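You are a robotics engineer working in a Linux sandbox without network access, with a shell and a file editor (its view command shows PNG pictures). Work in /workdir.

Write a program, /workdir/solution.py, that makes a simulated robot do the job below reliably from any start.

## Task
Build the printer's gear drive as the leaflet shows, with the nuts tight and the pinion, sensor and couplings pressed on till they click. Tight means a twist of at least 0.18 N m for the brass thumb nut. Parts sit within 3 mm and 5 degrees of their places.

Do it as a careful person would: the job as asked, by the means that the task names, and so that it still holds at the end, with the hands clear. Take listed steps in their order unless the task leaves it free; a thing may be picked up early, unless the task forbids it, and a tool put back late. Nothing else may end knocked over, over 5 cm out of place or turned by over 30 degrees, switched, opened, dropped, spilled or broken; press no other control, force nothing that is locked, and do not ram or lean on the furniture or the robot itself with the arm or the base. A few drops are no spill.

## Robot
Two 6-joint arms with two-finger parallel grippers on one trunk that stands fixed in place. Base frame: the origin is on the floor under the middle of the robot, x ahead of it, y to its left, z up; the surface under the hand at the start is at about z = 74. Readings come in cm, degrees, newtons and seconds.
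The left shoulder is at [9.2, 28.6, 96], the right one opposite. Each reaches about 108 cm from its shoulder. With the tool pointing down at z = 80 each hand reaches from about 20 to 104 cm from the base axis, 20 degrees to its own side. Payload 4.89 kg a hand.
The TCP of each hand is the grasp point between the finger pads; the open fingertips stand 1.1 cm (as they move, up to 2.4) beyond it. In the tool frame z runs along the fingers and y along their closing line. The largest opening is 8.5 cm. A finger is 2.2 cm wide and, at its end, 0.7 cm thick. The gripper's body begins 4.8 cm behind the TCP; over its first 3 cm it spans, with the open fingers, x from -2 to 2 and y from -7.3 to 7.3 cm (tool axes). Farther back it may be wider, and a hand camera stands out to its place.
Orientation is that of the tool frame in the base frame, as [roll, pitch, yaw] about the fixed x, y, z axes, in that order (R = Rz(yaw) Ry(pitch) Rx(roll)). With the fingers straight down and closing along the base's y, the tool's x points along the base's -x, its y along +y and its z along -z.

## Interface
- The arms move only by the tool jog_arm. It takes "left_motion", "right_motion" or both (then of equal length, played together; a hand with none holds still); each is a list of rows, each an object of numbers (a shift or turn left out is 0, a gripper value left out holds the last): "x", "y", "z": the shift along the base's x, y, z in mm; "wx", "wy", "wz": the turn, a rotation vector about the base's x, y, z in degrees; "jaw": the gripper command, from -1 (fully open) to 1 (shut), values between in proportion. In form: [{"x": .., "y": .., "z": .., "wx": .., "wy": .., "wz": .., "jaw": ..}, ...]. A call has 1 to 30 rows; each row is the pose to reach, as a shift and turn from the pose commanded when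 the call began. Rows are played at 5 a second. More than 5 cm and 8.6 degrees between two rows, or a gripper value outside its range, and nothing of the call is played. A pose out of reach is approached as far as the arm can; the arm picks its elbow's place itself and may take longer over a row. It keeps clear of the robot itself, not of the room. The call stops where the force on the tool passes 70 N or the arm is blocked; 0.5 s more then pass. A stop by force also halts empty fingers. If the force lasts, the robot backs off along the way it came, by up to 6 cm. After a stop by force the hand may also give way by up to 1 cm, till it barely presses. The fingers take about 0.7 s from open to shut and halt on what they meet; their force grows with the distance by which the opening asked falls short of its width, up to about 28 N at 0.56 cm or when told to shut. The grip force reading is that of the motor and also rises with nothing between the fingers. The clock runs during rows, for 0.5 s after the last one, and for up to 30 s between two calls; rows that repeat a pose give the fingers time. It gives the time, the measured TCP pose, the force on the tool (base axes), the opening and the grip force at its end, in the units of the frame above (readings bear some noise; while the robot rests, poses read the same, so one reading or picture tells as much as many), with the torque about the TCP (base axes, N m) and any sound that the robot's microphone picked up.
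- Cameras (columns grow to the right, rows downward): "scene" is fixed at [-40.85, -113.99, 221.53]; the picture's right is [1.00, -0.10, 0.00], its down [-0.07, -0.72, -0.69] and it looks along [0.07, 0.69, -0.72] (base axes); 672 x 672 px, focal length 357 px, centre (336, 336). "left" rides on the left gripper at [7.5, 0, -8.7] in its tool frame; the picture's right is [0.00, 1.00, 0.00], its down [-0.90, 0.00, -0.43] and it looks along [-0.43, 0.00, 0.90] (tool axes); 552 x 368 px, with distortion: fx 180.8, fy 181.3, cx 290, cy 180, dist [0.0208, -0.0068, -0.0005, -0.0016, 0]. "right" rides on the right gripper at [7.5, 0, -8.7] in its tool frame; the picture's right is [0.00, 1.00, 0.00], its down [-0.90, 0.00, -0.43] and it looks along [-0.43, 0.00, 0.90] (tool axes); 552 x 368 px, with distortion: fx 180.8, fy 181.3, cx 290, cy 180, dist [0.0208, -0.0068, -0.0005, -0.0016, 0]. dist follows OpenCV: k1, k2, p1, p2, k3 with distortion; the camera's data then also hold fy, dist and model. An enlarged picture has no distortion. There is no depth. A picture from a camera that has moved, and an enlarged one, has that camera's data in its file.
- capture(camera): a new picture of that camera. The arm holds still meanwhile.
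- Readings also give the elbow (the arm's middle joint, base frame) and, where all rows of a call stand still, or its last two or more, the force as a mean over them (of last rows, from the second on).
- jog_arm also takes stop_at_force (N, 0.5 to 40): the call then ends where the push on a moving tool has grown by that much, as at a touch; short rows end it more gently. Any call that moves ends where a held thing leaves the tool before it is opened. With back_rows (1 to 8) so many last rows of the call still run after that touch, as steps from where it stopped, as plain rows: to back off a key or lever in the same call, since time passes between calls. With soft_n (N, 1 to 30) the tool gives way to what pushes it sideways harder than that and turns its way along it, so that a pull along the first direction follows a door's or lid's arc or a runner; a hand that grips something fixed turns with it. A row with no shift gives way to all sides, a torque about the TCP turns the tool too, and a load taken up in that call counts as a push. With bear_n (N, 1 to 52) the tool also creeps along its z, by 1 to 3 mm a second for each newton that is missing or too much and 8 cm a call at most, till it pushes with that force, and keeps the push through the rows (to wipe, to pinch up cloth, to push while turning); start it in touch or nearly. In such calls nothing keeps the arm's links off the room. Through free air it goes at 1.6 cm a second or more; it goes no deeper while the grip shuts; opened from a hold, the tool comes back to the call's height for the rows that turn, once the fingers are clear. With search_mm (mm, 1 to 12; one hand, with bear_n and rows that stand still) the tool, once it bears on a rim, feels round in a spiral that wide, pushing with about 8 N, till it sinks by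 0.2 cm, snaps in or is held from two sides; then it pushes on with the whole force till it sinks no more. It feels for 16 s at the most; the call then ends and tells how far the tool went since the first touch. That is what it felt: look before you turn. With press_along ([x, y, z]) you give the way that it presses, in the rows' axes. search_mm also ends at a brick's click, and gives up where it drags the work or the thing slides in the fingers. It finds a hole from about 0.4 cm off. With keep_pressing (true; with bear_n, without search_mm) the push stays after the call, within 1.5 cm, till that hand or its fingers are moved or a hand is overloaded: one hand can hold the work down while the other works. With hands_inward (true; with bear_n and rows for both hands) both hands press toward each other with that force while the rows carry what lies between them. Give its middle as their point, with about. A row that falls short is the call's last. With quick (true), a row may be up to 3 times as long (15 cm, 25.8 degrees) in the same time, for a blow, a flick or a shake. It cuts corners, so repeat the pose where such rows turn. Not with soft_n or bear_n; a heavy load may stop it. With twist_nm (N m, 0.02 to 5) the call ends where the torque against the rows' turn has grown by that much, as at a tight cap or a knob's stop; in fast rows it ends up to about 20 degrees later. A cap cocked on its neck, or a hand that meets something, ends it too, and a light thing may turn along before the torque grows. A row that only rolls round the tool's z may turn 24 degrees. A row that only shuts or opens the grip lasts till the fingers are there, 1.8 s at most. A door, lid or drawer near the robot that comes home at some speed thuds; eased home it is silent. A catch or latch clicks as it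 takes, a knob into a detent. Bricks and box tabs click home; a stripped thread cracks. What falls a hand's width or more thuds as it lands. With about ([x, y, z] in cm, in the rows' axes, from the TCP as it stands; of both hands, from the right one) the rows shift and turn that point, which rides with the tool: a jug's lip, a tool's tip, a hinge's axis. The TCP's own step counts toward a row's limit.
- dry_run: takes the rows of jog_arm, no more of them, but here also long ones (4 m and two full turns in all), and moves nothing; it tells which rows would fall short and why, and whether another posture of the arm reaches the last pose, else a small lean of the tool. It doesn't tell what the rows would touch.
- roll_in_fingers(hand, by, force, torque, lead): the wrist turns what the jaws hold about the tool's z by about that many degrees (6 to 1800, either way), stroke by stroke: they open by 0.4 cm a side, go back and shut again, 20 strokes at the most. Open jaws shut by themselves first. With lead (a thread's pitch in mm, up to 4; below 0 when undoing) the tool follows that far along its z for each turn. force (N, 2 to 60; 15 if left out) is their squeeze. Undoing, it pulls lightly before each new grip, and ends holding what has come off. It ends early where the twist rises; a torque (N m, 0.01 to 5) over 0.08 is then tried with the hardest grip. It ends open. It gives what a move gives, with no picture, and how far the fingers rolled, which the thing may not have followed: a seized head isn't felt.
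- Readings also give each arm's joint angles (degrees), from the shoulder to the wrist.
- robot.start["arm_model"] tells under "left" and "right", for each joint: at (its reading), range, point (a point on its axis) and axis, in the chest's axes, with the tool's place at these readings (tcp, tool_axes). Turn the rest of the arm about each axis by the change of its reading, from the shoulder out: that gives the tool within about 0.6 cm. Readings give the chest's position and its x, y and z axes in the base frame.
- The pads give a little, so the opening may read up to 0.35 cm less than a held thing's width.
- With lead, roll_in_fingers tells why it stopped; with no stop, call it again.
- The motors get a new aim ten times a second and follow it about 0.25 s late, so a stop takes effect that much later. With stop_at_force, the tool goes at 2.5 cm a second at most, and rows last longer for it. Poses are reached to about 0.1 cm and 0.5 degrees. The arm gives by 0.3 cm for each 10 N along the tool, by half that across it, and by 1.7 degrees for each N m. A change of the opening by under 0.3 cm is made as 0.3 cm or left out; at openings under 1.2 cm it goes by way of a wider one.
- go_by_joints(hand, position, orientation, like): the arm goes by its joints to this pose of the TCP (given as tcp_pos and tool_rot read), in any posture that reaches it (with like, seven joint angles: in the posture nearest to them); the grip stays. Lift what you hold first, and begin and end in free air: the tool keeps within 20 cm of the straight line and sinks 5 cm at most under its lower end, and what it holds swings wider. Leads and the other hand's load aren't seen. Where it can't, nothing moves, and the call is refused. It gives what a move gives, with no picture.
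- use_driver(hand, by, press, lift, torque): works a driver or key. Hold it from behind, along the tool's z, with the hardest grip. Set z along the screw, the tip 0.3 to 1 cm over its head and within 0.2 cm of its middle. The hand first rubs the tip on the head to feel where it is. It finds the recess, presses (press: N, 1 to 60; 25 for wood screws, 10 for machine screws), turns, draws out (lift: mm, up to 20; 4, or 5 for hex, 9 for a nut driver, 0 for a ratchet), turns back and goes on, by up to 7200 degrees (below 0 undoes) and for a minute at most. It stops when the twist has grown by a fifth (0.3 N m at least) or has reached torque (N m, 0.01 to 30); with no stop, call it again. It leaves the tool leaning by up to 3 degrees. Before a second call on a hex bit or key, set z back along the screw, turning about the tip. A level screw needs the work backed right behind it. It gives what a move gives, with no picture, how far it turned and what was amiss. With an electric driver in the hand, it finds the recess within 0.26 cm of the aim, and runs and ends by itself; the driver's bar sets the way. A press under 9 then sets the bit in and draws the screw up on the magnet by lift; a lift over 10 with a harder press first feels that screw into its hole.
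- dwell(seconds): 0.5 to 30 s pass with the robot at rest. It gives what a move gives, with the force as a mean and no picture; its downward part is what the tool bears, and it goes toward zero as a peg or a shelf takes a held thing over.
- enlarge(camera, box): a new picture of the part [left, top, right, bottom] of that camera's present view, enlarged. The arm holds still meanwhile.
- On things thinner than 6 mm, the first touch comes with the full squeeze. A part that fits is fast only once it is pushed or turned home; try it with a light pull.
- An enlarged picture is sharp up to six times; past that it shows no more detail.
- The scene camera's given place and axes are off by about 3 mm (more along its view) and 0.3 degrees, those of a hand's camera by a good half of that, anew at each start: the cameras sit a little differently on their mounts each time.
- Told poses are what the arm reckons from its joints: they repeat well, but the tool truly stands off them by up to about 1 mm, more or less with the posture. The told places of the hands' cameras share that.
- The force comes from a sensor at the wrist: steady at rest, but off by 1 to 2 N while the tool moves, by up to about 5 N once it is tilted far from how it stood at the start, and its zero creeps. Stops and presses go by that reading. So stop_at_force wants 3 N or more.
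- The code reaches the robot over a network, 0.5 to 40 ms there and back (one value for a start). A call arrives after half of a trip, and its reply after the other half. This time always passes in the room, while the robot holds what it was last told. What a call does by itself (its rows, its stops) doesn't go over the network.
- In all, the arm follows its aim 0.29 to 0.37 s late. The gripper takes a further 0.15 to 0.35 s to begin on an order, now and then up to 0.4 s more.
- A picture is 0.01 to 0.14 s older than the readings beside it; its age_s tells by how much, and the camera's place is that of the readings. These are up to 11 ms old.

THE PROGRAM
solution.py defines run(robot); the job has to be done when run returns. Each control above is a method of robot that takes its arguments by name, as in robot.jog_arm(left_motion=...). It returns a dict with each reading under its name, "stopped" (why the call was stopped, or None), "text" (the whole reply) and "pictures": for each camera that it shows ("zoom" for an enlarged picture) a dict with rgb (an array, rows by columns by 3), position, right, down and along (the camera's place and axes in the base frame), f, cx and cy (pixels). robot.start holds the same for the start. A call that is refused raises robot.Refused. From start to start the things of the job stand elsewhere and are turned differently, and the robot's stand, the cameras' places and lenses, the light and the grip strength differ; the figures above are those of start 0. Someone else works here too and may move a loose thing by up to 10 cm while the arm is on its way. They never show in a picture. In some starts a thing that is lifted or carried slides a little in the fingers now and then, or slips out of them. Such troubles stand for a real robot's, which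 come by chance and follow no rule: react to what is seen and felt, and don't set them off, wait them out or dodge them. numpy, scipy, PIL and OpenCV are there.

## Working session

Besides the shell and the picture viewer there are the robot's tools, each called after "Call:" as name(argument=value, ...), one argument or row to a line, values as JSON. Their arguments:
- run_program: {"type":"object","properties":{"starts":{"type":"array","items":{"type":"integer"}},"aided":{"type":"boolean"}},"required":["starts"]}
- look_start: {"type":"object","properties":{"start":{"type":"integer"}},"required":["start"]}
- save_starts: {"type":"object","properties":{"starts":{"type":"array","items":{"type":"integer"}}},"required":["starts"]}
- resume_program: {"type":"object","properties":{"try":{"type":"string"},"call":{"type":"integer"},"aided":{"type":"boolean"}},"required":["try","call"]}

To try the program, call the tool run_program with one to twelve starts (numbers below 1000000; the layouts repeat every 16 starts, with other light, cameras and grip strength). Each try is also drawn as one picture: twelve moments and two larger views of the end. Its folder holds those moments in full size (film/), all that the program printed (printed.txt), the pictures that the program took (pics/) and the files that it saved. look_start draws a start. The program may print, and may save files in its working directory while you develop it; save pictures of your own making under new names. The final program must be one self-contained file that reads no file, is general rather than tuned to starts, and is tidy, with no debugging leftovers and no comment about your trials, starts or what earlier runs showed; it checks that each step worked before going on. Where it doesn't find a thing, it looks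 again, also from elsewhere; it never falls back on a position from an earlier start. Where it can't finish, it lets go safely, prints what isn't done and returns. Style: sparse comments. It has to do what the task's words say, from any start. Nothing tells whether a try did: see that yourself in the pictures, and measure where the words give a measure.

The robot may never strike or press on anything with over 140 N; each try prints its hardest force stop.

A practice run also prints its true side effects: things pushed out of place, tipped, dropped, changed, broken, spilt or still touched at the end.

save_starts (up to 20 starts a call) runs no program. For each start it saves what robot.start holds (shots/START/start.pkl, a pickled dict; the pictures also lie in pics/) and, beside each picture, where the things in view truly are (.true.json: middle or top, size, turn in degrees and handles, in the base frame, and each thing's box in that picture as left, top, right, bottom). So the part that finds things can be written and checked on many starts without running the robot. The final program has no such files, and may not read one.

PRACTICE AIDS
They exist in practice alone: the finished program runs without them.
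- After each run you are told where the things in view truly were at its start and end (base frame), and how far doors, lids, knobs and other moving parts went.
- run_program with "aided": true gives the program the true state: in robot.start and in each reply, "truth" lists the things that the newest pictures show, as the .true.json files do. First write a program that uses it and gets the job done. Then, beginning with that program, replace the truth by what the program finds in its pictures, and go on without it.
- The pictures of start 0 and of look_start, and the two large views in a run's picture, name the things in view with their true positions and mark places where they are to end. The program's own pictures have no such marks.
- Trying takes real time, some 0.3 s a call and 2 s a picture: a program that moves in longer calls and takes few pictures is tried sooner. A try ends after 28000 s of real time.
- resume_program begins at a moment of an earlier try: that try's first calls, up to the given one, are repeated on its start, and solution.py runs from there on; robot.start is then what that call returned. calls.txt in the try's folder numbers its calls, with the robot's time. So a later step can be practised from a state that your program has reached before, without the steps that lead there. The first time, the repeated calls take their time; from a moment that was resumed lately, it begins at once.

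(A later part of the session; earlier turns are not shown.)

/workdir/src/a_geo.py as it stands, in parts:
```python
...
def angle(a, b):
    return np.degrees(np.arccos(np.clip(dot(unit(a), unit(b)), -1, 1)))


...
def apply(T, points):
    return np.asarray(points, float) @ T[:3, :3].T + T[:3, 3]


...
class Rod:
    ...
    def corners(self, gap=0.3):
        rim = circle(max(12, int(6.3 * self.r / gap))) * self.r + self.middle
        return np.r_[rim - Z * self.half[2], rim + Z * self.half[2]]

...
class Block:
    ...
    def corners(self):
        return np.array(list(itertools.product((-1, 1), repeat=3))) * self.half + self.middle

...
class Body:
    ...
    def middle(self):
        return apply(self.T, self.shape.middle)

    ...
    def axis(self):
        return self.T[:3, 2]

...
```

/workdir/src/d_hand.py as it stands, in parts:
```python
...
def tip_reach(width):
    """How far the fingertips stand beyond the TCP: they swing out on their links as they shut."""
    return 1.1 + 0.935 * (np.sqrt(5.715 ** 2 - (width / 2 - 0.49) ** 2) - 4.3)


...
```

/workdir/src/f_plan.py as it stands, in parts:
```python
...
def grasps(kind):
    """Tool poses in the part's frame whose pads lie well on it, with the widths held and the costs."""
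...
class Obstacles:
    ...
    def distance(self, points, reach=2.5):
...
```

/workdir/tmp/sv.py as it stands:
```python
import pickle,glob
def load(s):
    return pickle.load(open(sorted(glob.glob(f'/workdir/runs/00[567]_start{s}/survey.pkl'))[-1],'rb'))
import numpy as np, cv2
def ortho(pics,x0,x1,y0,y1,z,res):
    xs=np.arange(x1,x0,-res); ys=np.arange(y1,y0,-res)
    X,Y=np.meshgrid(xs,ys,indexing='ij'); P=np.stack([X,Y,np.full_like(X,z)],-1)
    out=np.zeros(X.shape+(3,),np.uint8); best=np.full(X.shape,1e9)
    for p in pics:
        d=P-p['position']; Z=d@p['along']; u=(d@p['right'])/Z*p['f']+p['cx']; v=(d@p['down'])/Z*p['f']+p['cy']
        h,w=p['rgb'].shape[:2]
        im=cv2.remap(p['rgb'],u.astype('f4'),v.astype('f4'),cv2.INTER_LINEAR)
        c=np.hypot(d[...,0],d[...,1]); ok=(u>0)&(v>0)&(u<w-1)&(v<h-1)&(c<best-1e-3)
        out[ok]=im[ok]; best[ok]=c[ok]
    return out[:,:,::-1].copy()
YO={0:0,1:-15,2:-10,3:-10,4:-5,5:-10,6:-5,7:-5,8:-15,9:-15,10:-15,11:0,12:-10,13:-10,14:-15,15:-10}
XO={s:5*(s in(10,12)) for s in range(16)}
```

```bash
cd /workdir; cat src/g_build.py tmp/debug.py tmp/fake.py
```

```text
class Retry(Exception):
    """This go at a part failed, and the part has to be looked for anew."""


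class Stuck(Exception):
    """The job can't go on."""


def backed(T, by):
    return T @ pose(p=-Z * by)


class Builder:
    def __init__(self, robot):
        self.robot, self.scene = robot, Scene()
        self.left, self.right = self.hands = Hand(robot, "left"), Hand(robot, "right")
        self.hand = None
        self.load, self.rel, self.held_width = None, None, 0.0
        self.last_seen = {}

    # Moving and looking

    def obstacles(self, but=None):
        return Obstacles(self.scene.bodies(but) if self.scene.frame else [])

    def park(self, hand):
        home = pose(DOWN, (48, hand.sign * 52, 105))
        hand.move(*route(hand, home, hand.width, self.obstacles()))

    def use(self, hand):
        if self.hand not in (hand, None):
            self.park(self.hand)
        self.hand = hand

    def travel(self, goal, width=None):
        load = apply(self.rel, self.load.skin) if self.load else None
        size = self.held_width if self.load else max(self.hand.width, width or 0)
        clear = self.hand.move(*route(self.hand, goal, size, self.obstacles(), load), width=width)
        self.check_load()
        if not clear:
            raise Retry("the arm was stopped on its way")

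    def check_load(self):
        if self.load and self.hand.width < self.held_width - 0.45:
            self.last_seen[self.load], self.load = self.hand.T[:3, 3] * [1, 1, 0] + Z * (TABLE + 1), None
            raise Retry("it slipped out of the fingers")

    def inspect(self, point, span, distance, hand=None, width=None, **wishes):
        """A picture of the point from above, by the given hand or by the one that gets there best."""
        obstacles = self.obstacles()
        options = [(one, *viewpoint(one, point, distance, obstacles, **wishes)) for one in ([hand] if hand else self.hands)]
        hand, T, _ = min(options, key=lambda option: option[2] + 0.6 * (option[0] is not self.hand))
        if T is None:
            raise Retry("the place can't be looked at")
        self.use(hand)
        self.travel(T, width)
        return hand.look(point, span)

    def survey(self, hand, height=102):
        self.use(hand)
        views = []
        for x, y in ((62, 45), (90, 45), (90, 15), (62, 15)):
            self.travel(pose(DOWN, (min(84, x + 5), y * hand.sign, height)), 8.5)
            views.append(hand.look(np.array([x, y * hand.sign, TABLE]), height - 69))
            self.scene.classify(views[-1])
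        return views

    def calibrate(self, hand, views, first):
        """Measures the hand's height on the plate and its camera's place on the frame, and corrects its earlier views."""
        self.use(hand)
        frame, obstacles = self.scene.frame, self.obstacles()
        spots = [pose(DOWN, (x, y, tip_reach(0) + 1.2)) for x, y in ((-6, 5), (-6, -6), (6, 5), (6, -7), (-4, 11), (4, -0.8))]
        poses = np.array([frame.T @ spot @ spin for spot in spots for spin in SPINS[::6]])
        i, _ = cheapest(hand.strain(poses), lambda i: obstacles.crowding(hand, poses[i], 0.0, wanted=1.0))
        if i is None:
            raise Stuck("the frame is out of reach")
        self.travel(shifted(poses[i], Z * 5), 0)
        hand.move(poses[i], step=2)
        hand.move(shifted(poses[i], -Z * 2.2), step=0.15, stop_at_force=3)
        error = PLATE + tip_reach(0) - hand.T[2, 3]
        offset = Z * error * (abs(error) < 0.4)
        hand.move(shifted(poses[i], Z * 5), step=2)
        close = [self.inspect(frame.T[:3, 3], 22, 24, hand, 8.5, yaws=(yaw - 15, yaw, yaw + 15)) for yaw in (-75, 0, 75)]
        for view in close:
            view.T = shifted(view.T, offset)
        seen, twist = calibrate(Body(FRAME, shifted(frame.T, Z * (PLATE - frame.T[2, 3]))), close)
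        if first:
            self.scene.frame = seen
        hand.offset, hand.mount = offset + self.scene.frame.T[:3, 3] - seen.T[:3, 3], MOUNT @ twist
        hand.T = shifted(hand.T, hand.offset)
        for view in views:
            view.T = shifted(view.T @ twist, hand.offset)

    def prepare(self):
        scene = self.scene
        self.park(self.left)
        for height in (102, 110, 106):
            right, left = self.survey(self.right, height), self.survey(self.left, height)
            if scene.find_frame(right + left):
                break
        else:
            raise Stuck("the frame wasn't found")
        scene.find_fixtures(right + left)
        self.calibrate(self.left, left, True)
        self.calibrate(self.right, right, False)
        scene.find_fixtures(right + left)
        for view in left + right:
            scene.scan(view)

    def find(self, kind, attempt):
        """A loose part of this kind; if none is known, the table is searched, beginning where one was last."""
        def known():
            return [part for part in self.scene.loose if part.kind is kind]

        last = self.last_seen.get(kind, self.scene.frame.T[:3, 3])
        grid = [np.array([x, y, TABLE + 1.0]) for x in (56, 76, 96) for y in range(-50, 51, 25)]
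        for spot in [last] + sorted(grid, key=lambda spot: np.linalg.norm(spot - last)):
            if known():
                break
            try:
                self.scene.scan(self.inspect(spot, 28, 32, width=8.5, yaws=range(-30, 31, 15) if attempt % 2 else range(-120, 121, 15)))
            except Retry:
                continue
        if not known():
            raise Retry("it wasn't found")
        return max(known(), key=lambda part: min(part.score, 0.7) + 0.1 * part.axis[2] + 0.3 * attempt * np.random.random())

    # Handling a part

    def seat(self, kind, place):
        return self.scene.frame.T @ pose(p=(*PLACES[place][:2], SEAT_HEIGHTS.get(kind.name, 0)))

    def pick(self, kind, place, attempt, done):
        """Finds a part and takes it; tells where it is to be put."""
        def plan_for(part, staying=False):
            obstacles = self.obstacles(part)
            goals = [seat_goal(kind, self.seat(kind, place)), table_goal("stand", part, obstacles, 4 + 3 * done.count("stand"))]
            if part.axis[2] < 0.8:
                goals.append(table_goal("lay", part, obstacles, 7.7 + 4 * done.count("lay")))
            return plan_grasp(self.hands, self.hand, part, goals, obstacles, staying, 0.3 * attempt)

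        def examined(part, views):
            self.last_seen[kind] = part.middle
            part = self.scene.examine(part, views)
            if not part:
                raise Retry("it isn't where it was seen")
            plan = plan_for(part, len(views) > 1)
            if not plan:
                raise Retry("it can't be gripped as it lies")
            return part, plan

        part = self.find(kind, attempt)
        plan, span = plan_for(part), max(12, 2.3 * kind.radius)
        wishes = {"hand": plan.hand, "like": plan.T} if plan and not attempt else {}
        above = self.inspect(part.middle, span, max(20, span), width=5, **wishes)
        part, plan = examined(part, [above])
        for _ in range(3):
            self.use(plan.hand)
            self.travel(backed(plan.T, 4.5), plan.width + JAW_GAP)
            part, plan = examined(part, [above, plan.hand.look(part.middle, span - 2)])
            if plan.hand is self.hand and turned(plan.T, self.hand.T) < 25:
                break
        self.use(plan.hand)
        hand = plan.hand
        hand.move(backed(plan.T, 4.5), backed(plan.T, 2.8), width=plan.width + JAW_GAP)
        if hand.move(plan.T, step=0.5, stop_at_force=6):
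            hand.grip(0)
        if abs(hand.width - plan.width) > 0.35:
            hand.grip(plan.width + JAW_GAP)
            hand.move(backed(plan.T, 4.5), step=1.5)
            raise Retry("the grip missed")
        self.scene.loose.remove(part)
        self.load, self.rel, self.held_width = kind, plan.rel, hand.width
        obstacles, load = self.obstacles(), apply(plan.rel, kind.skin)
        ways = [Z, -hand.T[:3, 2], part.axis]
        ways = [way for way in ways + [unit(Z + side) for side in circle(8)] if way[2] > 0.3]
        rooms = [obstacles.clearance(hand, np.array([shifted(hand.T, way * d) for d in np.arange(0.6, 4.1, 0.5)]), plan.width, load)
                 for way in ways]
        way = ways[np.argmax([np.minimum(room, 0.1).sum() - 0.02 * i for i, room in enumerate(rooms)])]
        hand.move(shifted(hand.T, 4 * way), step=1.0)
        self.check_load()
        return plan.goal

    def put_pose(self, goal, staying=False):
        return put_pose(self.hand, self.load, self.rel, self.held_width, goal, self.obstacles(), staying)[0]

    def see_load(self, refit_frame):
        """Measures how the part lies in the fingers, and where the frame stands under it."""
        hand, kind = self.hand, self.load
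        held = Body(kind, hand.T @ self.rel)
        view = hand.look(held.middle - Z, max(12, 2.3 * kind.radius))
        self.check_load()
        held = polish(held, [view], (), (2, 8, 2, 0.12, 0.05, 0.25), hand.T[:3, :3])
        if held.score > 0.35:
            self.rel = inv(hand.T) @ held.T
        if refit_frame:
            self.see_frame(view, [held] * (kind.name != "cover"))

    def see_frame(self, view, covers=()):
        covers = [part for part in self.scene.mounted if part.kind.name != "cover"] + list(covers)
        frame = fit(self.scene.frame, [view], (0.01, 0.01, 0.5, 0.3, 0.3, 0.005), COARSE[1:], covers)
        score = edge_score(frame, [view], covers)
        if score > 0.45:
            self.scene.move_frame(frame)
        return score

    def release(self):
        hand, part = self.hand, Part(Body(self.load, self.hand.T @ self.rel), 0.6)
        self.load = None
        hand.grip(self.held_width + JAW_GAP)
        hand.move(backed(hand.T, 1.5), backed(hand.T, 4.5), step=1.5)
        return part

    def set_down(self, goal):
        T = self.put_pose(goal)
        if T is None:
            raise Retry("there's no way to set it down")
        self.travel(shifted(T, Z * 2.5))
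        self.see_load(False)
        better = self.put_pose(goal, True)
        T = T if better is None else better
        self.hand.move(shifted(T, Z * 2.5), shifted(T, Z * 0.6), step=2)
        self.hand.move(shifted(T, -Z * 0.15), step=0.15, stop_at_force=3)
        self.check_load()
        self.scene.loose.append(self.release())

    def lower_on(self, kind, place):
        """Brings the held part over its pin and feels it on."""
        def seat_pose(staying):
            T = self.put_pose(seat_goal(kind, self.seat(kind, place)), staying)
            if T is None:
                raise Retry("it can't be brought to its place as it is held")
            return T

        hand, rise = self.hand, PLACES[place][2] - SEAT_HEIGHTS.get(kind.name, 0)
        self.travel(shifted(seat_pose(False), Z * (rise + 1.0)))
        for _ in range(3):
            self.see_load(True)
            T = seat_pose(True)
            hand.move(shifted(T, Z * (rise + 1.0)), shifted(T, Z * (rise + 0.25)), step=1.0)
            hand.jog([hand.T] * 3, bear_n=6, search_mm=4, press_along=[0, 0, -1])
            self.check_load()
            left = hand.T[2, 3] - T[2, 3]
            if left < (rise - 0.12 if kind.name in PRESSED else 0.85 if kind.name == "nut" else 0.3):
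                return
            hand.move(shifted(hand.T, Z * (rise + 1.0 - left)), step=1.0)
        raise Retry("it didn't go on")

    def press(self):
        for force in (12, 18, 24, 32):
            if "click" in self.hand.text:
                return
            self.hand.jog([self.hand.T] * 5, bear_n=force, press_along=[0, 0, -1])
        if "click" not in self.hand.text:
            raise Retry("it didn't click")

    def tighten(self, place):
        hand, nut = self.hand, self.hand.T @ self.rel
        self.load = None
        hand.grip(self.held_width + JAW_GAP)
        poses = pose(p=(*self.seat(KINDS["nut"], place)[:2, 3], nut[2, 3] + 0.45 + tip_reach(2.6))) @ SPINS @ pose(DOWN)
        T = poses[np.argmin(turned(poses, hand.T))]
        for _ in range(6):
            hand.move(T, step=1.0)
            reply = hand.note(self.robot.roll_in_fingers(hand=hand.side, by=1800, force=20, torque=0.27, lead=1.0))
            if "torque asked" in (reply["stopped"] or ""):
                break
            T = shifted(T, Z * (hand.T[2, 3] - T[2, 3]))
        hand.move(shifted(hand.T, Z * 4.5), step=1.5)

    def verify(self, kind, place):
        view = self.hand.look(apply(self.seat(kind, place), kind.middle), 30 if kind.name in ("cover", "nut") else 12)
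        part = Body(kind, self.seat(kind, place))
        self.see_frame(view, [part] * (kind.name != "cover"))
        seat = self.seat(kind, place)
        covers = self.scene.covers(view, part)[1:]
        part = fit(Body(kind, seat), [view], (1, 1, 1, 0.03, 0.03, 0.5), COARSE[1:], covers)
        self.verdict = edge_score(part, [view], covers), part.T[:3, 3] - seat[:3, 3]
        if edge_score(part, [view], covers) < kind.least_score or abs(part.T[2, 3] - seat[2, 3]) > 0.35:
            self.last_seen[kind] = seat[:3, 3]
            raise Retry("it isn't seen in its place")
        self.scene.mounted.append(Part(Body(kind, seat)))
        if sum(other.kind is kind for other in self.scene.mounted) == kind.count:
            self.scene.loose = [other for other in self.scene.loose if other.kind is not kind]

    def put_aside(self):
        """Leaves the hand empty and in free air."""
        if self.load:
            self.hand.move(shifted(self.hand.T, Z * 3), step=1.5)
            part = Body(self.load, self.hand.T @ self.rel)
            for name in ("stand", "lay"):
                try:
                    return self.load and self.set_down(table_goal(name, part, self.obstacles()))
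                except Retry:
                    continue
        if self.load:
            self.scene.loose.append(self.release())

    def mount(self, kind, place):
        attempt, done = 0, []
        for _ in range(10):
            try:
                goal = self.pick(kind, place, attempt, done)
                if goal.name != "seat":
                    self.set_down(goal)
                    done.append(goal.name)
                    continue
                self.lower_on(kind, place)
                if kind.name in PRESSED:
                    self.press()
                self.tighten(place) if kind.name == "nut" else self.release()
                return self.verify(kind, place)
            except Retry as why:
                print(f"{kind.name} for {place}: {why}")
                attempt, done = attempt + 1, []
                self.put_aside()
        raise Stuck(f"the {kind.name} couldn't be fitted")


def run(robot):
    builder, steps = Builder(robot), list(STEPS)
    try:
        builder.prepare()
        while steps:
            builder.mount(KINDS[steps[0][0]], steps[0][1])
            steps.pop(0)
    except (Stuck, Retry, robot.Refused) as why:
        print(f"Stopped: {why}. Not done:", ", ".join(f"{name} ({place})" for name, place in steps))
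        builder.put_aside()
    if builder.hand:
        builder.park(builder.hand)


import os, pickle, time, traceback
_log = open("log.txt", "w", buffering=1); _dump = open("states.pkl", "wb"); _T0 = time.time(); _B = []; _N = [0, 0.0]
def say(*a): print(f"[{_N[0]} {_N[1]:.0f}s {time.time() - _T0:.0f}r]", *a, file=_log)
def _f(v, n=2): return np.round(np.asarray(v, float), n).tolist()
def _desc(p): return f"{p.shape.name} {_f(p.middle)} tilt {angle(p.axis, Z):.0f} sc {getattr(p, 'score', 0):.2f}"
class _Robot:
    def __init__(self, r): self.r, self.start, self.Refused = r, r.start, r.Refused
    def __getattr__(self, name):
        def call(**k):
            rep = getattr(self.r, name)(**k); _N[0] += 1; _N[1] = rep.get("time_s", _N[1])
            side = "left" if "left_motion" in k or k.get("hand") == "left" else "right"
            extra = [l for l in rep["text"].split("\n") if not l.startswith(("left_", "right_", "chest", "time_s")) and "joints allow" not in l]
            opts = {a: b for a, b in k.items() if not a.endswith("_motion") and a != "press_along"}
            if name != "enlarge" and (extra or opts):
                say("    ", name, side, opts, _f(rep[side + "_tcp_pos"]), "F", _f(rep[side + "_force"], 1), "Tz", rep[side + "_torque"][2], "w", rep[side + "_width"], " | ".join(extra).replace("the commanded pose", "tcp")[:400])
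            return rep
        return call
def _wrap(owner, name, after=None, before=None):
    old = getattr(owner, name) if isinstance(owner, type) else owner[name]
    def new(*a, **k):
        if before: before(*a, **k)
        t = time.process_time()
        try: out = old(*a, **k)
        except (Retry, Stuck) as e:
            if not getattr(e, "said", 0): say("!!", name, e); e.said = 1
            raise
        if after: after(out, time.process_time() - t, *a, **k)
        return out
    setattr(owner, name, new) if isinstance(owner, type) else owner.__setitem__(name, new)
def _state(view, dt, hand, point, span):
    b = _B[0]; sc = b.scene; P = lambda ps: [(p.kind.name, p.T, p.score) for p in ps]
    pickle.dump(dict(n=_N[0], side=hand.side, tool=hand.T, width=hand.width, T=view.T, f=view.f, c=view.centre, point=point, span=span, frame=sc.frame and sc.frame.T, loose=P(sc.loose), mounted=P(sc.mounted),
                     boards=[(BOARDS.index(x.shape), x.T) for x in sc.boards], leaflet=sc.leaflet and sc.leaflet.T, load=b.load and b.load.name, rel=b.rel), _dump); _dump.flush()
_wrap(Hand, "look", _state)
_wrap(Builder, "__init__", lambda o, dt, b, r: _B.append(b))
_wrap(Builder, "prepare", lambda o, dt, b: say("prepared", _f(b.scene.frame.T[:3, 3]), [_f(h.offset) for h in b.hands], "missing", [(k.name, b.scene.missing(k)) for k in KINDS.values() if b.scene.missing(k)], f"cpu {dt:.0f}"))
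_wrap(Builder, "mount", None, lambda b, k, p: say("==", k.name, p))
_wrap(Scene, "examine", lambda o, dt, s, p, v: say("  examine", len(v), _desc(o) if o else "GONE " + _desc(p), f"cpu {dt:.1f}"))
_wrap(globals(), "plan_grasp", lambda o, dt, *a: say("  plan", o and (o.hand.side, o.goal.name, f"cost {o.cost:.2f} w {o.width} tilt {tilt(o.T):.0f} lean {tilt(inv(o.rel)):.0f} tip {_f(apply(inv(o.rel), Z * tip_reach(o.width)))}"), f"cpu {dt:.1f}"))
_rel = [None]
_wrap(Builder, "see_load", lambda o, dt, b, r: say("  load", f"w {b.held_width}", _f(apply(b.rel, b.load.middle) - apply(_rel[0], b.load.middle)), _f(rotvec(b.rel[:3, :3] @ _rel[0][:3, :3].T), 1)), lambda b, r: _rel.__setitem__(0, b.rel))
_wrap(Builder, "see_frame", lambda o, dt, b, *a: say("  frame", _f(b.scene.frame.T[:2, 3]), _f(rotvec(b.scene.frame.T[:3, :3])[2]), f"sc {o:.2f}"))
_wrap(Builder, "release", lambda o, dt, b: say("  released", _f(apply(inv(b.scene.frame.T), o.T[:3, 3])), f"tilt {angle(o.axis, Z):.0f}"))
_wrap(Builder, "verify", lambda o, dt, b, k, p: say("  verified", _f(b.verdict[0]), _f(b.verdict[1])))
for _n in ("pick", "lower_on", "press", "set_down", "find", "travel", "inspect"): _wrap(Builder, _n)
_run = run
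def run(robot):
    try: _run(_Robot(robot))
    except Exception: say(traceback.format_exc()); print(traceback.format_exc()[-600:])
    import resource; say("end cpu", round(time.process_time()), "MB", resource.getrusage(0).ru_maxrss // 1024)
"""Offline logic test: perfect perception, kinematic robot."""
from dev import *
import time,sys
scenes=pickle.load(open('/workdir/tmp/scenes.pkl','rb'))
class Fake:
    class Refused(Exception): pass
    def __init__(self,s):
        self.start=pickle.load(open(f'/workdir/shots/{s}/start.pkl','rb')); self.r=dict(self.start); self.rows=0; self.worst=9
    def jog_arm(self,**k):
        side='left' if 'left_motion' in k else 'right'; rows=k[side+'_motion']; h=B.left if side=='left' else B.right
        assert 1<=len(rows)<=30; prev=np.zeros(6); Ts=[]
        for r in rows:
            v=np.array([r[a] for a in('x','y','z','wx','wy','wz')]); assert np.linalg.norm((v-prev)[:3])<=50
            R=Rotation.from_rotvec(v[3:],degrees=True); assert (R*Rotation.from_rotvec(prev[3:],degrees=True).inv()).magnitude()<np.radians(8.6); prev=v
            Ts.append(pose(R.as_matrix()@h.T[:3,:3],h.T[:3,3]+v[:3]/10))
        T=Ts[-1]; self.rows+=len(rows)+2.5
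        if 'search_mm' in k: T=T.copy(); T[2,3]-=(T@B.rel)[2,3]-77-SEAT_HEIGHTS.get(B.load.name,0)-(2.7 if (T@B.rel)[2,2]<0 else 0)-(.1 if (T@B.rel)[2,2]<0 and B.load.name=='sleeve' else 0)
        g=B.obstacles().clearance(h,np.array(Ts),B.held_width if B.load else min(h.width,LASTW[0]))
        if g.min()<0.0 and not PICKING[0]: print('      COLL',g.min().round(2),Ts[g.argmin()][:3,3])
        self.r[side+'_tcp_pos']=T[:3,3]; self.r[side+'_tool_rot']=Rotation.from_matrix(T[:3,:3]).as_euler('xyz',degrees=True)
        if 'jaw' in rows[-1]: self.r[side+'_width']=(1-rows[-1]['jaw'])*4.27 or LASTW[0]
        PICKING[0]='stop_at_force' in k or PICKING[0] and not B.load
        self.r['text']='click'; self.r['stopped']=None; return dict(self.r)
    def roll_in_fingers(self,**k): return dict(self.r,stopped='torque asked')
LASTW=[1.2]; PICKING=[False]
_pg=plan_grasp
def plan_grasp(*a):
    t=time.time(); o=_pg(*a); p=a[2]
    if o: LASTW[0]=o.width
    if a[5] or not o:
        if not o or o.cost>2.6 or time.time()-t>1 or VERB: print('   ',p.kind.name,p.middle.round(1),round(angle(p.axis,Z)),o and (o.hand.side,o.goal.name,f"cost {o.cost:.2f} w {o.width} tilt {tilt(o.T):.0f} lean {tilt(inv(o.rel)):.0f} tip {apply(inv(o.rel), Z * tip_reach(o.width)).round(2)} gap {a[4].clearance(o.hand,o.T[None],o.width)[0]:.2f}"),round(time.time()-t,1))
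    PICKING[0]=bool(a[5])
    return o
import dev; dev.plan_grasp=plan_grasp
Hand.look=lambda h,p,s:None
Scene.examine=lambda s,p,v:p
Scene.scan=lambda s,v:None
Builder.see_load=lambda b,r:None
def verify(b,k,place): b.scene.mounted.append(Part(Body(k,b.seat(k,place))))
Builder.verify=verify
VERB='-v' in sys.argv
for s in [int(a) for a in sys.argv[1:] if a!='-v'] or range(16):
    d=scenes[s]; rb=Fake(s); B=Builder(rb); sc=B.scene; t=time.time()
    sc.frame=Body(FRAME,d['frame']); sc.boards=[Body(BOARDS[i],T) for i,T in d['boards']]; sc.leaflet=d['leaflet'] is not None and Body(LEAFLET,d['leaflet'])
    sc.loose=[Part(Body(KINDS[n],T)) for n,T in d['loose']]
    B.park(B.left); B.park(B.right); print('layout',s)
    for n,p in STEPS:
        if not any(q.kind.name==n for q in sc.loose): print('    none',n); continue
        try: B.mount(KINDS[n],p)
        except Stuck as e: print('STUCK',e)
    print('  rows time',round(rb.rows/5),'cpu',round(time.time()-t))
```

View /workdir/start0/pics/000_scene.png

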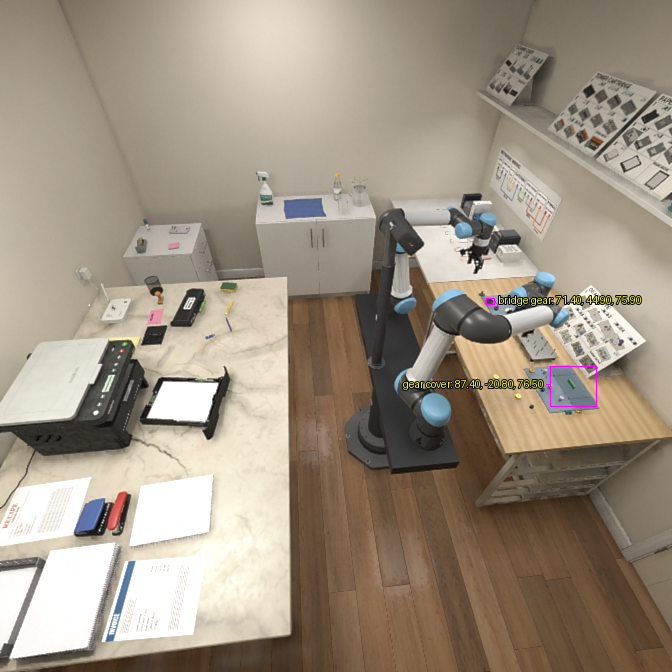

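```bash
cd /workdir/tmp; cat dev.py; cat > t6.py <<'EOF'
from dev import *
scenes=pickle.load(open('/workdir/tmp/scenes.pkl','rb'))
for s in range(16):
    d=scenes[s]
    bs=[Body(BOARDS[i],T) for i,T in d['boards']]
    for n,T in d['loose']:
        if n in('pinion','sensor'):
            p=Body(KINDS[n],T)
            others=[(round(float(b.distance(apply(T,KINDS[n].skin)).min()),2),'board') for b in bs]+[(round(float(Body(KINDS[m],U).distance(apply(T,KINDS[n].skin)).min()),2),m) for m,U in d['loose'] if U is not T]
            print(s,n,p.middle.round(1),p.axis.round(2),'low',p.corners()[:,2].min().round(2),sorted(others)[:3])
EOF
python3 t6.py
```

```text
import sys,glob,pickle,os
import numpy as np, cv2
np.set_printoptions(precision=3,suppress=True,linewidth=170)
for f in sorted(glob.glob('/workdir/src/[a-y]_*.py')): exec(compile(open(f).read(),f,'exec'))
def camT(p):
    M=np.c_[p['right'],p['down'],p['along']]; u,_,v=np.linalg.svd(M); return pose(u@v,p['position'])
def V(p): return View(p,camT(p))
def draw(view,bodies,k=1,crop=None,col=(0,0,255),covers=()):
    im=cv2.resize(view.rgb[:,:,::-1],None,fx=k,fy=k,interpolation=cv2.INTER_CUBIC).copy()
    for b in bodies:
        P,_,t=b.edges(view.eye,list(covers)+view.covers)
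        for q,tt in zip((view.project(P)+0.5)*k-0.5,t):
            if abs(q).max()<1e4: cv2.circle(im,(int(q[0]*16),int(q[1]*16)),14,(255,0,255) if tt else col,-1,cv2.LINE_AA,4)
    if crop:
        c=(view.project(bodies[0].middle)+.5)*k; h=crop*view.scale(bodies[0].middle)*k
        im=cv2.resize(cv2.getRectSubPix(im,(int(2*h),int(2*h)),(float(c[0]),float(c[1]))),(240,240),interpolation=cv2.INTER_AREA)
    return im[::-1,::-1].copy()
def sheet(ims,n,f):
    h=max(i.shape[0] for i in ims); w=max(i.shape[1] for i in ims)
    ims=[cv2.copyMakeBorder(i,0,h-i.shape[0],0,w-i.shape[1],0) for i in ims]
    while len(ims)%n: ims.append(np.zeros_like(ims[0]))
    cv2.imwrite('/workdir/tmp/'+f,np.vstack([np.hstack(ims[i:i+n]) for i in range(0,len(ims),n)]))
def label(im,t):
    for i,l in enumerate(str(t).split('\n')): cv2.putText(im,l,(3,14+15*i),0,.45,(0,0,0),3); cv2.putText(im,l,(3,14+15*i),0,.45,(0,255,255),1)
    return im
0 pinion [ 82.3 -35.3  74.8] [-0.87  0.48 -0.09] low 73.89 [(-0.07, 'board'), (1.8, 'cover'), (2.41, 'sensor')]
0 sensor [ 77.4 -35.1  74.9] [-0.08 -0.95 -0.3 ] low 73.94 [(-0.17, 'board'), (2.41, 'pinion'), (3.0, 'cover')]
1 pinion [ 76.2 -42.8  75.4] [0.12 0.99 0.02] low 74.54 [(-0.1, 'board'), (1.38, 'sleeve'), (1.64, 'sleeve')]
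1 sensor [ 77.4 -47.1  75.2] [-0.23 -0.97  0.03] low 74.53 [(-0.11, 'board'), (1.75, 'pinion'), (2.74, 'sleeve')]
2 pinion [ 81.8 -44.7  75.4] [ 0.83  0.55 -0.09] low 74.5 [(-0.12, 'board'), (1.37, 'cover'), (16.24, 'sensor')]
2 sensor [ 79.9 -25.9  75.2] [ 0.65 -0.76 -0.  ] low 74.52 [(-0.09, 'board'), (2.63, 'sleeve'), (3.27, 'cover')]
3 pinion [ 78.  -40.5  75.4] [-0.81  0.58 -0.08] low 74.53 [(-0.13, 'board'), (1.75, 'sensor'), (1.9, 'cover')]
3 sensor [ 77.5 -44.9  74.6] [-0.67 -0.74 -0.05] low 73.91 [(-0.16, 'board'), (1.74, 'pinion'), (3.21, 'cover')]
4 pinion [ 76.1 -26.1  75.5] [-0.97 -0.23 -0.01] low 74.59 [(-0.02, 'board'), (2.92, 'sleeve'), (4.63, 'nut')]
4 sensor [ 74.8 -35.7  75.2] [-0.27  0.96  0.02] low 74.54 [(-0.07, 'board'), (3.87, 'sleeve'), (4.32, 'coupling')]
5 pinion [ 82.4 -45.7  74.9] [ 0.43 -0.9  -0.03] low 73.99 [(0.15, 'board'), (1.82, 'cover'), (2.33, 'sleeve')]
5 sensor [ 74.7 -36.4  75.2] [-0.57  0.82 -0.03] low 74.54 [(-0.12, 'board'), (2.79, 'coupling'), (4.23, 'sleeve')]
6 pinion [ 72.7 -32.7  75.4] [-0.36 -0.93 -0.09] low 74.52 [(-0.12, 'board'), (2.75, 'sensor'), (5.66, 'sleeve')]
6 sensor [ 74.  -37.9  75.2] [-0.56  0.83 -0.09] low 74.45 [(-0.18, 'board'), (2.75, 'pinion'), (5.72, 'cover')]
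7 pinion [ 85.8 -15.9  75.4] [0.24 0.97 0.02] low 74.52 [(-0.09, 'board'), (2.98, 'sleeve'), (6.85, 'cover')]
7 sensor [ 73.  -34.5  75.2] [ 0.91  0.4  -0.07] low 74.46 [(-0.14, 'board'), (2.44, 'nut'), (7.7, 'cover')]
8 pinion [ 73.6 -34.4  75.5] [-0.9  -0.43 -0.01] low 74.61 [(-0.04, 'board'), (1.56, 'sleeve'), (2.07, 'sleeve')]
8 sensor [ 77.1 -45.8  75.7] [-0.01  0.02  1.  ] low 74.58 [(-0.08, 'board'), (4.05, 'cover'), (7.36, 'nut')]
9 pinion [ 78.7 -40.7  75.4] [-0.33  0.94 -0.07] low 74.58 [(-0.03, 'board'), (1.5, 'cover'), (5.89, 'sensor')]
9 sensor [ 75.6 -49.   75.2] [-0.81  0.58  0.01] low 74.55 [(-0.03, 'board'), (4.25, 'cover'), (5.89, 'pinion')]
10 pinion [ 79.2 -46.6  75.5] [-0.76  0.65 -0.04] low 74.59 [(-0.05, 'board'), (2.28, 'sensor'), (6.3, 'cover')]
10 sensor [ 78.4 -41.5  75.2] [ 0.72 -0.7  -0.01] low 74.55 [(-0.08, 'board'), (2.28, 'pinion'), (3.99, 'sleeve')]
11 pinion [ 78.9 -32.   75.5] [ 0.87  0.44 -0.22] low 74.64 [(0.18, 'board'), (1.23, 'cover'), (5.42, 'sensor')]
11 sensor [ 73.7 -26.2  75.1] [ 0.33 -0.94 -0.01] low 74.53 [(0.07, 'board'), (5.41, 'pinion'), (6.13, 'cover')]
12 pinion [ 83.5 -37.2  75.5] [-0.84 -0.54  0.03] low 74.57 [(-0.07, 'board'), (1.17, 'sensor'), (1.55, 'cover')]
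12 sensor [ 82.4 -40.8  75.7] [-0.04 -0.02  1.  ] low 74.55 [(-0.08, 'board'), (1.18, 'pinion'), (3.36, 'cover')]
13 pinion [ 83.2 -45.8  74.8] [ 0.57 -0.82 -0.02] low 73.97 [(0.08, 'board'), (1.55, 'sensor'), (1.9, 'cover')]
13 sensor [ 79.1 -44.1  75.1] [ 0.74  0.68 -0.02] low 74.46 [(0.03, 'board'), (1.55, 'pinion'), (1.63, 'cover')]
14 pinion [ 77.3 -45.5  75.5] [-0.94  0.28 -0.2 ] low 74.64 [(0.05, 'board'), (2.21, 'sensor'), (5.16, 'cover')]
14 sensor [ 75.5 -49.2  75.2] [-0.48 -0.88 -0.02] low 74.53 [(-0.05, 'board'), (2.22, 'pinion'), (7.48, 'cover')]
15 pinion [ 72.6 -43.5  75.5] [-0.78  0.63 -0.01] low 74.59 [(0.04, 'board'), (2.09, 'sensor'), (4.44, 'sleeve')]
15 sensor [ 73.7 -39.6  75.2] [ 0.31  0.95 -0.01] low 74.53 [(-0.0, 'board'), (2.1, 'pinion'), (3.89, 'sleeve')]
```

```bash
cd /workdir/tmp; cat sv2.py t3.py; cat > t7.py <<'EOF'
from dev import *
for n in ('pinion','sleeve','coupling','sensor','nut'):
    H,W,C=grasps(KINDS[n]); print(n,len(H))
    if n in('pinion','coupling'):
        for h,w,c in zip(H,W,C):
            lean=angle(h[:3,2],-Z)
            if h[0,2]>=0 and lean<91: print('  lean',round(lean),'w',w,'tip',apply(h,Z*tip_reach(w)).round(2),'c',round(c,2))
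EOF
python3 t7.py | head -150
```

```text
from dev import *
import sv
from sv import YO,XO
STARTS=[0,1,2,3,4,5,6,7,8,9,10,12]
def mkview(o,mount,offset):
    T=shifted(o[3],offset); w=o[4]
    v=View(o[5],T@mount,[Body(Shape(finger_blocks(w)+link_blocks(w)+PALM[:1]),T)]); v.side,v.tag,v.point=o[0],o[1],np.array(o[2],float); return v
def load2(s,verbose=False):
    out=pickle.load(open(glob.glob(f'/workdir/runs/012_start{s}/survey2.pkl')[0],'rb'))
    F=np.array([81.9+XO[s%16],8.7+YO[s%16],77.]); views=[]; frame=None
    for side in('left','right'):
        mine=[o for o in out if o[0]==side and o[1]!='dry']
        off=Z*(77-[o for o in mine if o[1]=='touch'][0][2])
        cal=[mkview(o,MOUNT,off) for o in mine if o[1]=='cal']
        b,e=calibrate(Body(FRAME,pose(p=F)),cal)
        if verbose: print(s,side,off[2].round(2),b.T[:3,3]-F,rotvec(b.T[:3,:3]),rotvec(e[:3,:3]),e[:3,3],[edge_score(b,[v]).round(2).item() for v in cal])
        if frame is None: frame=b
        else: off=off+frame.T[:3,3]-b.T[:3,3]
        views+=[mkview(o,MOUNT@e,off) for o in mine if o[1]!='touch']
    return frame,views
from t2 import *
ims=[]
for s in ([int(a) for a in sys.argv[1:]] or STARTS):
    sc,views,sv_=build(s)
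    for v in sv_: sc.scan(v)
    truth=sv.load(s)[1]
    for v in views:
        if v.tag!='close': continue
        sc.loose=[p for p in sc.loose if np.linalg.norm(p.middle-v.point)>2.5]
        t=time.time(); sc.scan(v); t=time.time()-t
        near=[p for p in sc.loose if np.linalg.norm(p.middle-v.point)<2.5]
        o=min(truth,key=lambda o:np.linalg.norm(v.point-o['centre']))
        if not near: ims.append(label(cv2.resize(v.rgb[::-1,::-1,::-1],(200,200)),f'{s} NONE')); continue
        p=max(near,key=lambda p:p.score); t=time.time(); p=polish(p,[v],sc.covers(v,p)); t=time.time()-t
        if o['tilt']==0 and angle(p.axis,Z)<4 and p.score>.7 and len(near)==1 and np.linalg.norm(p.middle-o['centre'])<.3: continue
        ims.append(label(cv2.resize(draw(v,[p],2,3.0),(200,200)),f"{s} {p.kind.name} {p.score:.2f} n{len(near)}\n{angle(p.axis,Z):.0f}/{o['tilt']} {t:.1f}s\n{(p.middle-o['centre']).round(1)}"))
sheet(ims,8,'m0.png')
pinion 1037
  lean 90 w 1.2 tip [0.15 0.   2.7 ] c 1.96
  lean 90 w 1.2 tip [0.15 0.   2.4 ] c 1.41
  lean 90 w 1.2 tip [0.15 0.   2.1 ] c 0.77
  lean 90 w 1.5 tip [0.14 0.   1.2 ] c 1.79
  lean 90 w 1.5 tip [0.14 0.   0.9 ] c 1.24
  lean 90 w 1.5 tip [0.14 0.   0.6 ] c 0.97
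  lean 90 w 1.5 tip [0.14 0.   0.3 ] c 0.89
  lean 90 w 1.5 tip [0.14 0.   0.  ] c 1.16
  lean 90 w 1.5 tip [ 0.14  0.   -0.3 ] c 1.65
  lean 75 w 1.2 tip [0.6  0.   2.64] c 2.0
  lean 75 w 1.2 tip [0.37 0.   2.38] c 1.49
  lean 75 w 1.2 tip [0.52 0.   2.35] c 1.44
  lean 75 w 1.2 tip [0.3  0.   2.09] c 0.95
  lean 75 w 1.2 tip [0.44 0.   2.06] c 0.86
  lean 75 w 1.5 tip [0.35 0.   1.15] c 1.85
  lean 75 w 1.5 tip [0.5  0.   1.11] c 1.8
  lean 75 w 1.5 tip [0.28 0.   0.86] c 1.58
  lean 75 w 1.5 tip [0.42 0.   0.82] c 1.22
  lean 75 w 1.5 tip [0.25 0.   0.55] c 1.06
  lean 75 w 1.5 tip [0.4  0.   0.52] c 0.97
  lean 75 w 1.5 tip [0.24 0.   0.25] c 0.94
  lean 75 w 1.5 tip [ 0.1   0.   -0.03] c 1.48
  lean 75 w 1.5 tip [ 0.24  0.   -0.06] c 1.16
  lean 75 w 1.5 tip [ 0.02  0.   -0.32] c 1.85
  lean 75 w 1.5 tip [ 0.16  0.   -0.35] c 1.56
  lean 60 w 1.2 tip [0.57 0.   2.44] c 1.92
  lean 60 w 1.2 tip [0.7  0.   2.37] c 1.85
  lean 60 w 1.2 tip [0.83 0.   2.29] c 1.75
  lean 60 w 1.2 tip [0.42 0.   2.18] c 1.47
  lean 60 w 1.2 tip [0.55 0.   2.11] c 1.25
  lean 60 w 1.2 tip [0.68 0.   2.03] c 1.19
  lean 60 w 1.2 tip [0.81 0.   1.96] c 1.1
  lean 60 w 1.5 tip [0.62 0.   1.03] c 1.92
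  lean 60 w 1.5 tip [0.75 0.   0.95] c 1.84
  lean 60 w 1.5 tip [0.47 0.   0.77] c 1.47
  lean 60 w 1.5 tip [0.6  0.   0.69] c 1.26
  lean 60 w 1.5 tip [0.32 0.   0.51] c 1.2
  lean 60 w 1.5 tip [0.45 0.   0.43] c 0.99
  lean 60 w 1.5 tip [0.1  0.   0.29] c 1.65
  lean 60 w 1.5 tip [0.23 0.   0.22] c 1.02
  lean 60 w 1.5 tip [0.36 0.   0.14] c 0.84
  lean 60 w 1.5 tip [-0.03  0.    0.02] c 1.79
  lean 60 w 1.5 tip [ 0.1   0.   -0.06] c 1.28
  lean 60 w 1.5 tip [ 0.23  0.   -0.13] c 1.11
  lean 60 w 1.5 tip [-0.16  0.   -0.25] c 2.11
  lean 60 w 1.5 tip [-0.03  0.   -0.33] c 1.48
  lean 60 w 1.5 tip [-0.19  0.   -0.58] c 2.12
  lean 52 w 1.2 tip [0.85 0.   2.38] c 2.04
  lean 52 w 1.2 tip [0.55 0.   2.23] c 1.7
  lean 52 w 1.2 tip [0.67 0.   2.14] c 1.55
  lean 52 w 1.2 tip [0.79 0.   2.05] c 1.38
  lean 52 w 1.2 tip [0.37 0.   2.  ] c 1.43
  lean 52 w 1.2 tip [0.48 0.   1.91] c 1.1
  lean 52 w 1.5 tip [0.71 0.   0.97] c 1.96
  lean 52 w 1.5 tip [0.82 0.   0.88] c 1.87
  lean 52 w 1.5 tip [0.52 0.   0.73] c 1.6
  lean 52 w 1.5 tip [0.64 0.   0.64] c 1.37
  lean 52 w 1.5 tip [0.76 0.   0.55] c 1.31
  lean 52 w 1.5 tip [0.34 0.   0.5 ] c 1.33
  lean 52 w 1.5 tip [0.46 0.   0.41] c 1.1
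  lean 52 w 1.5 tip [0.57 0.   0.31] c 1.04
  lean 52 w 1.5 tip [0.15 0.   0.26] c 1.35
  lean 52 w 1.5 tip [0.27 0.   0.17] c 0.96
  lean 52 w 1.5 tip [0.39 0.   0.08] c 0.82
  lean 52 w 1.5 tip [-0.02  0.    0.01] c 1.61
  lean 52 w 1.5 tip [ 0.1   0.   -0.08] c 1.11
  lean 52 w 1.5 tip [-0.27  0.   -0.17] c 2.12
  lean 52 w 1.5 tip [-0.15  0.   -0.26] c 1.63
  lean 52 w 1.5 tip [-0.03  0.   -0.35] c 1.35
  lean 52 w 1.5 tip [-0.25  0.   -0.56] c 2.01
  lean 45 w 1.2 tip [0.71 0.   2.26] c 1.94
  lean 45 w 1.2 tip [0.81 0.   2.15] c 1.76
  lean 45 w 1.2 tip [0.92 0.   2.05] c 1.67
  lean 45 w 1.2 tip [0.5  0.   2.05] c 1.58
  lean 45 w 1.2 tip [0.6  0.   1.94] c 1.33
  lean 45 w 1.2 tip [0.71 0.   1.84] c 1.08
  lean 45 w 1.2 tip [0.28 0.   1.84] c 1.31
  lean 45 w 1.2 tip [0.07 0.   1.62] c 1.41
  lean 45 w 1.5 tip [0.81 0.   0.88] c 2.09
  lean 45 w 1.5 tip [0.92 0.   0.78] c 1.99
  lean 45 w 1.2 tip [-0.14  0.    1.41] c 1.68
  lean 45 w 1.5 tip [0.6  0.   0.67] c 1.65
  lean 45 w 1.5 tip [0.71 0.   0.56] c 1.41
  lean 45 w 1.5 tip [0.81 0.   0.46] c 1.34
  lean 45 w 1.2 tip [-0.35  0.    1.2 ] c 1.93
  lean 45 w 1.5 tip [0.39 0.   0.46] c 1.38
  lean 45 w 1.5 tip [0.5  0.   0.35] c 1.14
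  lean 45 w 1.5 tip [0.6  0.   0.25] c 1.07
  lean 45 w 1.5 tip [0.18 0.   0.25] c 1.3
  lean 45 w 1.5 tip [0.28 0.   0.14] c 0.93
  lean 45 w 1.5 tip [0.39 0.   0.03] c 0.8
  lean 45 w 1.5 tip [-0.03  0.    0.03] c 1.57
  lean 45 w 1.5 tip [ 0.07  0.   -0.07] c 1.2
  lean 45 w 1.5 tip [ 0.18  0.   -0.18] c 1.06
  lean 45 w 1.5 tip [-0.29  0.   -0.14] c 1.96
  lean 45 w 1.5 tip [-0.18  0.   -0.24] c 1.59
  lean 45 w 1.5 tip [-0.07  0.   -0.35] c 1.33
  lean 45 w 1.5 tip [-0.36  0.   -0.49] c 2.03
  lean 45 w 1.5 tip [-0.26  0.   -0.59] c 1.9
  lean 38 w 1.2 tip [0.99 0.   2.14] c 2.07
  lean 38 w 1.2 tip [0.66 0.   2.07] c 1.75
  lean 38 w 1.2 tip [0.76 0.   1.96] c 1.49
  lean 38 w 1.2 tip [0.85 0.   1.84] c 1.42
  lean 38 w 1.2 tip [0.94 0.   1.72] c 1.22
  lean 38 w 1.2 tip [0.43 0.   1.89] c 1.48
  lean 38 w 1.2 tip [0.52 0.   1.77] c 1.22
  lean 38 w 1.2 tip [0.19 0.   1.7 ] c 1.24
  lean 38 w 1.2 tip [0.28 0.   1.59] c 0.95
  lean 38 w 1.5 tip [0.84 0.   0.88] c 2.13
  lean 38 w 1.5 tip [0.93 0.   0.76] c 2.04
  lean 38 w 1.2 tip [-0.04  0.    1.52] c 1.51
  lean 38 w 1.2 tip [0.05 0.   1.4 ] c 1.15
  lean 38 w 1.5 tip [0.6  0.   0.69] c 1.88
  lean 38 w 1.5 tip [0.69 0.   0.57] c 1.62
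  lean 38 w 1.5 tip [0.79 0.   0.46] c 1.46
  lean 38 w 1.5 tip [0.88 0.   0.34] c 1.37
  lean 38 w 1.2 tip [-0.28  0.    1.33] c 1.78
  lean 38 w 1.2 tip [-0.19  0.    1.22] c 1.42
  lean 38 w 1.5 tip [0.37 0.   0.51] c 1.61
  lean 38 w 1.5 tip [0.46 0.   0.39] c 1.35
  lean 38 w 1.5 tip [0.55 0.   0.27] c 1.09
  lean 38 w 1.2 tip [-0.52  0.    1.15] c 2.08
  lean 38 w 1.2 tip [-0.43  0.    1.03] c 1.73
  lean 38 w 1.5 tip [0.13 0.   0.32] c 1.48
  lean 38 w 1.5 tip [0.22 0.   0.2 ] c 1.13
  lean 38 w 1.5 tip [0.31 0.   0.09] c 0.82
  lean 38 w 1.5 tip [-0.11  0.    0.14] c 1.75
  lean 38 w 1.5 tip [-0.02  0.    0.02] c 1.4
  lean 38 w 1.5 tip [ 0.08  0.   -0.1 ] c 1.04
  lean 38 w 1.5 tip [-0.34  0.   -0.05] c 2.02
  lean 38 w 1.5 tip [-0.25  0.   -0.17] c 1.67
  lean 38 w 1.5 tip [-0.16  0.   -0.28] c 1.31
  lean 38 w 1.5 tip [-0.5   0.   -0.34] c 2.16
  lean 38 w 1.5 tip [-0.41  0.   -0.46] c 1.8
  lean 30 w 1.2 tip [0.89 0.   2.05] c 1.94
  lean 30 w 1.2 tip [0.97 0.   1.92] c 1.75
  lean 30 w 1.2 tip [0.63 0.   1.9 ] c 1.6
  lean 30 w 1.2 tip [0.71 0.   1.77] c 1.42
  lean 30 w 1.2 tip [0.78 0.   1.64] c 1.15
  lean 30 w 1.2 tip [0.37 0.   1.75] c 1.33
  lean 30 w 1.2 tip [0.45 0.   1.62] c 1.15
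  lean 30 w 1.5 tip [0.97 0.   0.71] c 2.18
  lean 30 w 1.2 tip [0.11 0.   1.6 ] c 1.19
  lean 30 w 1.2 tip [0.19 0.   1.47] c 0.94
  lean 30 w 1.5 tip [0.71 0.   0.56] c 1.76
  lean 30 w 1.5 tip [0.79 0.   0.43] c 1.59
  lean 30 w 1.5 tip [0.86 0.   0.3 ] c 1.41
  lean 30 w 1.2 tip [-0.15  0.    1.45] c 1.46
  lean 30 w 1.2 tip [-0.07  0.    1.32] c 1.21Traceback (most recent call last):
  File "/workdir/tmp/t7.py", line 7, in <module>
    if h[0,2]>=0 and lean<91: print('  lean',round(lean),'w',w,'tip',apply(h,Z*tip_reach(w)).round(2),'c',round(c,2))
                              ~~~~~^^^^^^^^^^^^^^^^^^^^^^^^^^^^^^^^^^^^^^^^^^^^^^^^^^^^^^^^^^^^^^^^^^^^^^^^^^^^^^^^^^
BrokenPipeError: [Errno 32] Broken pipe
```

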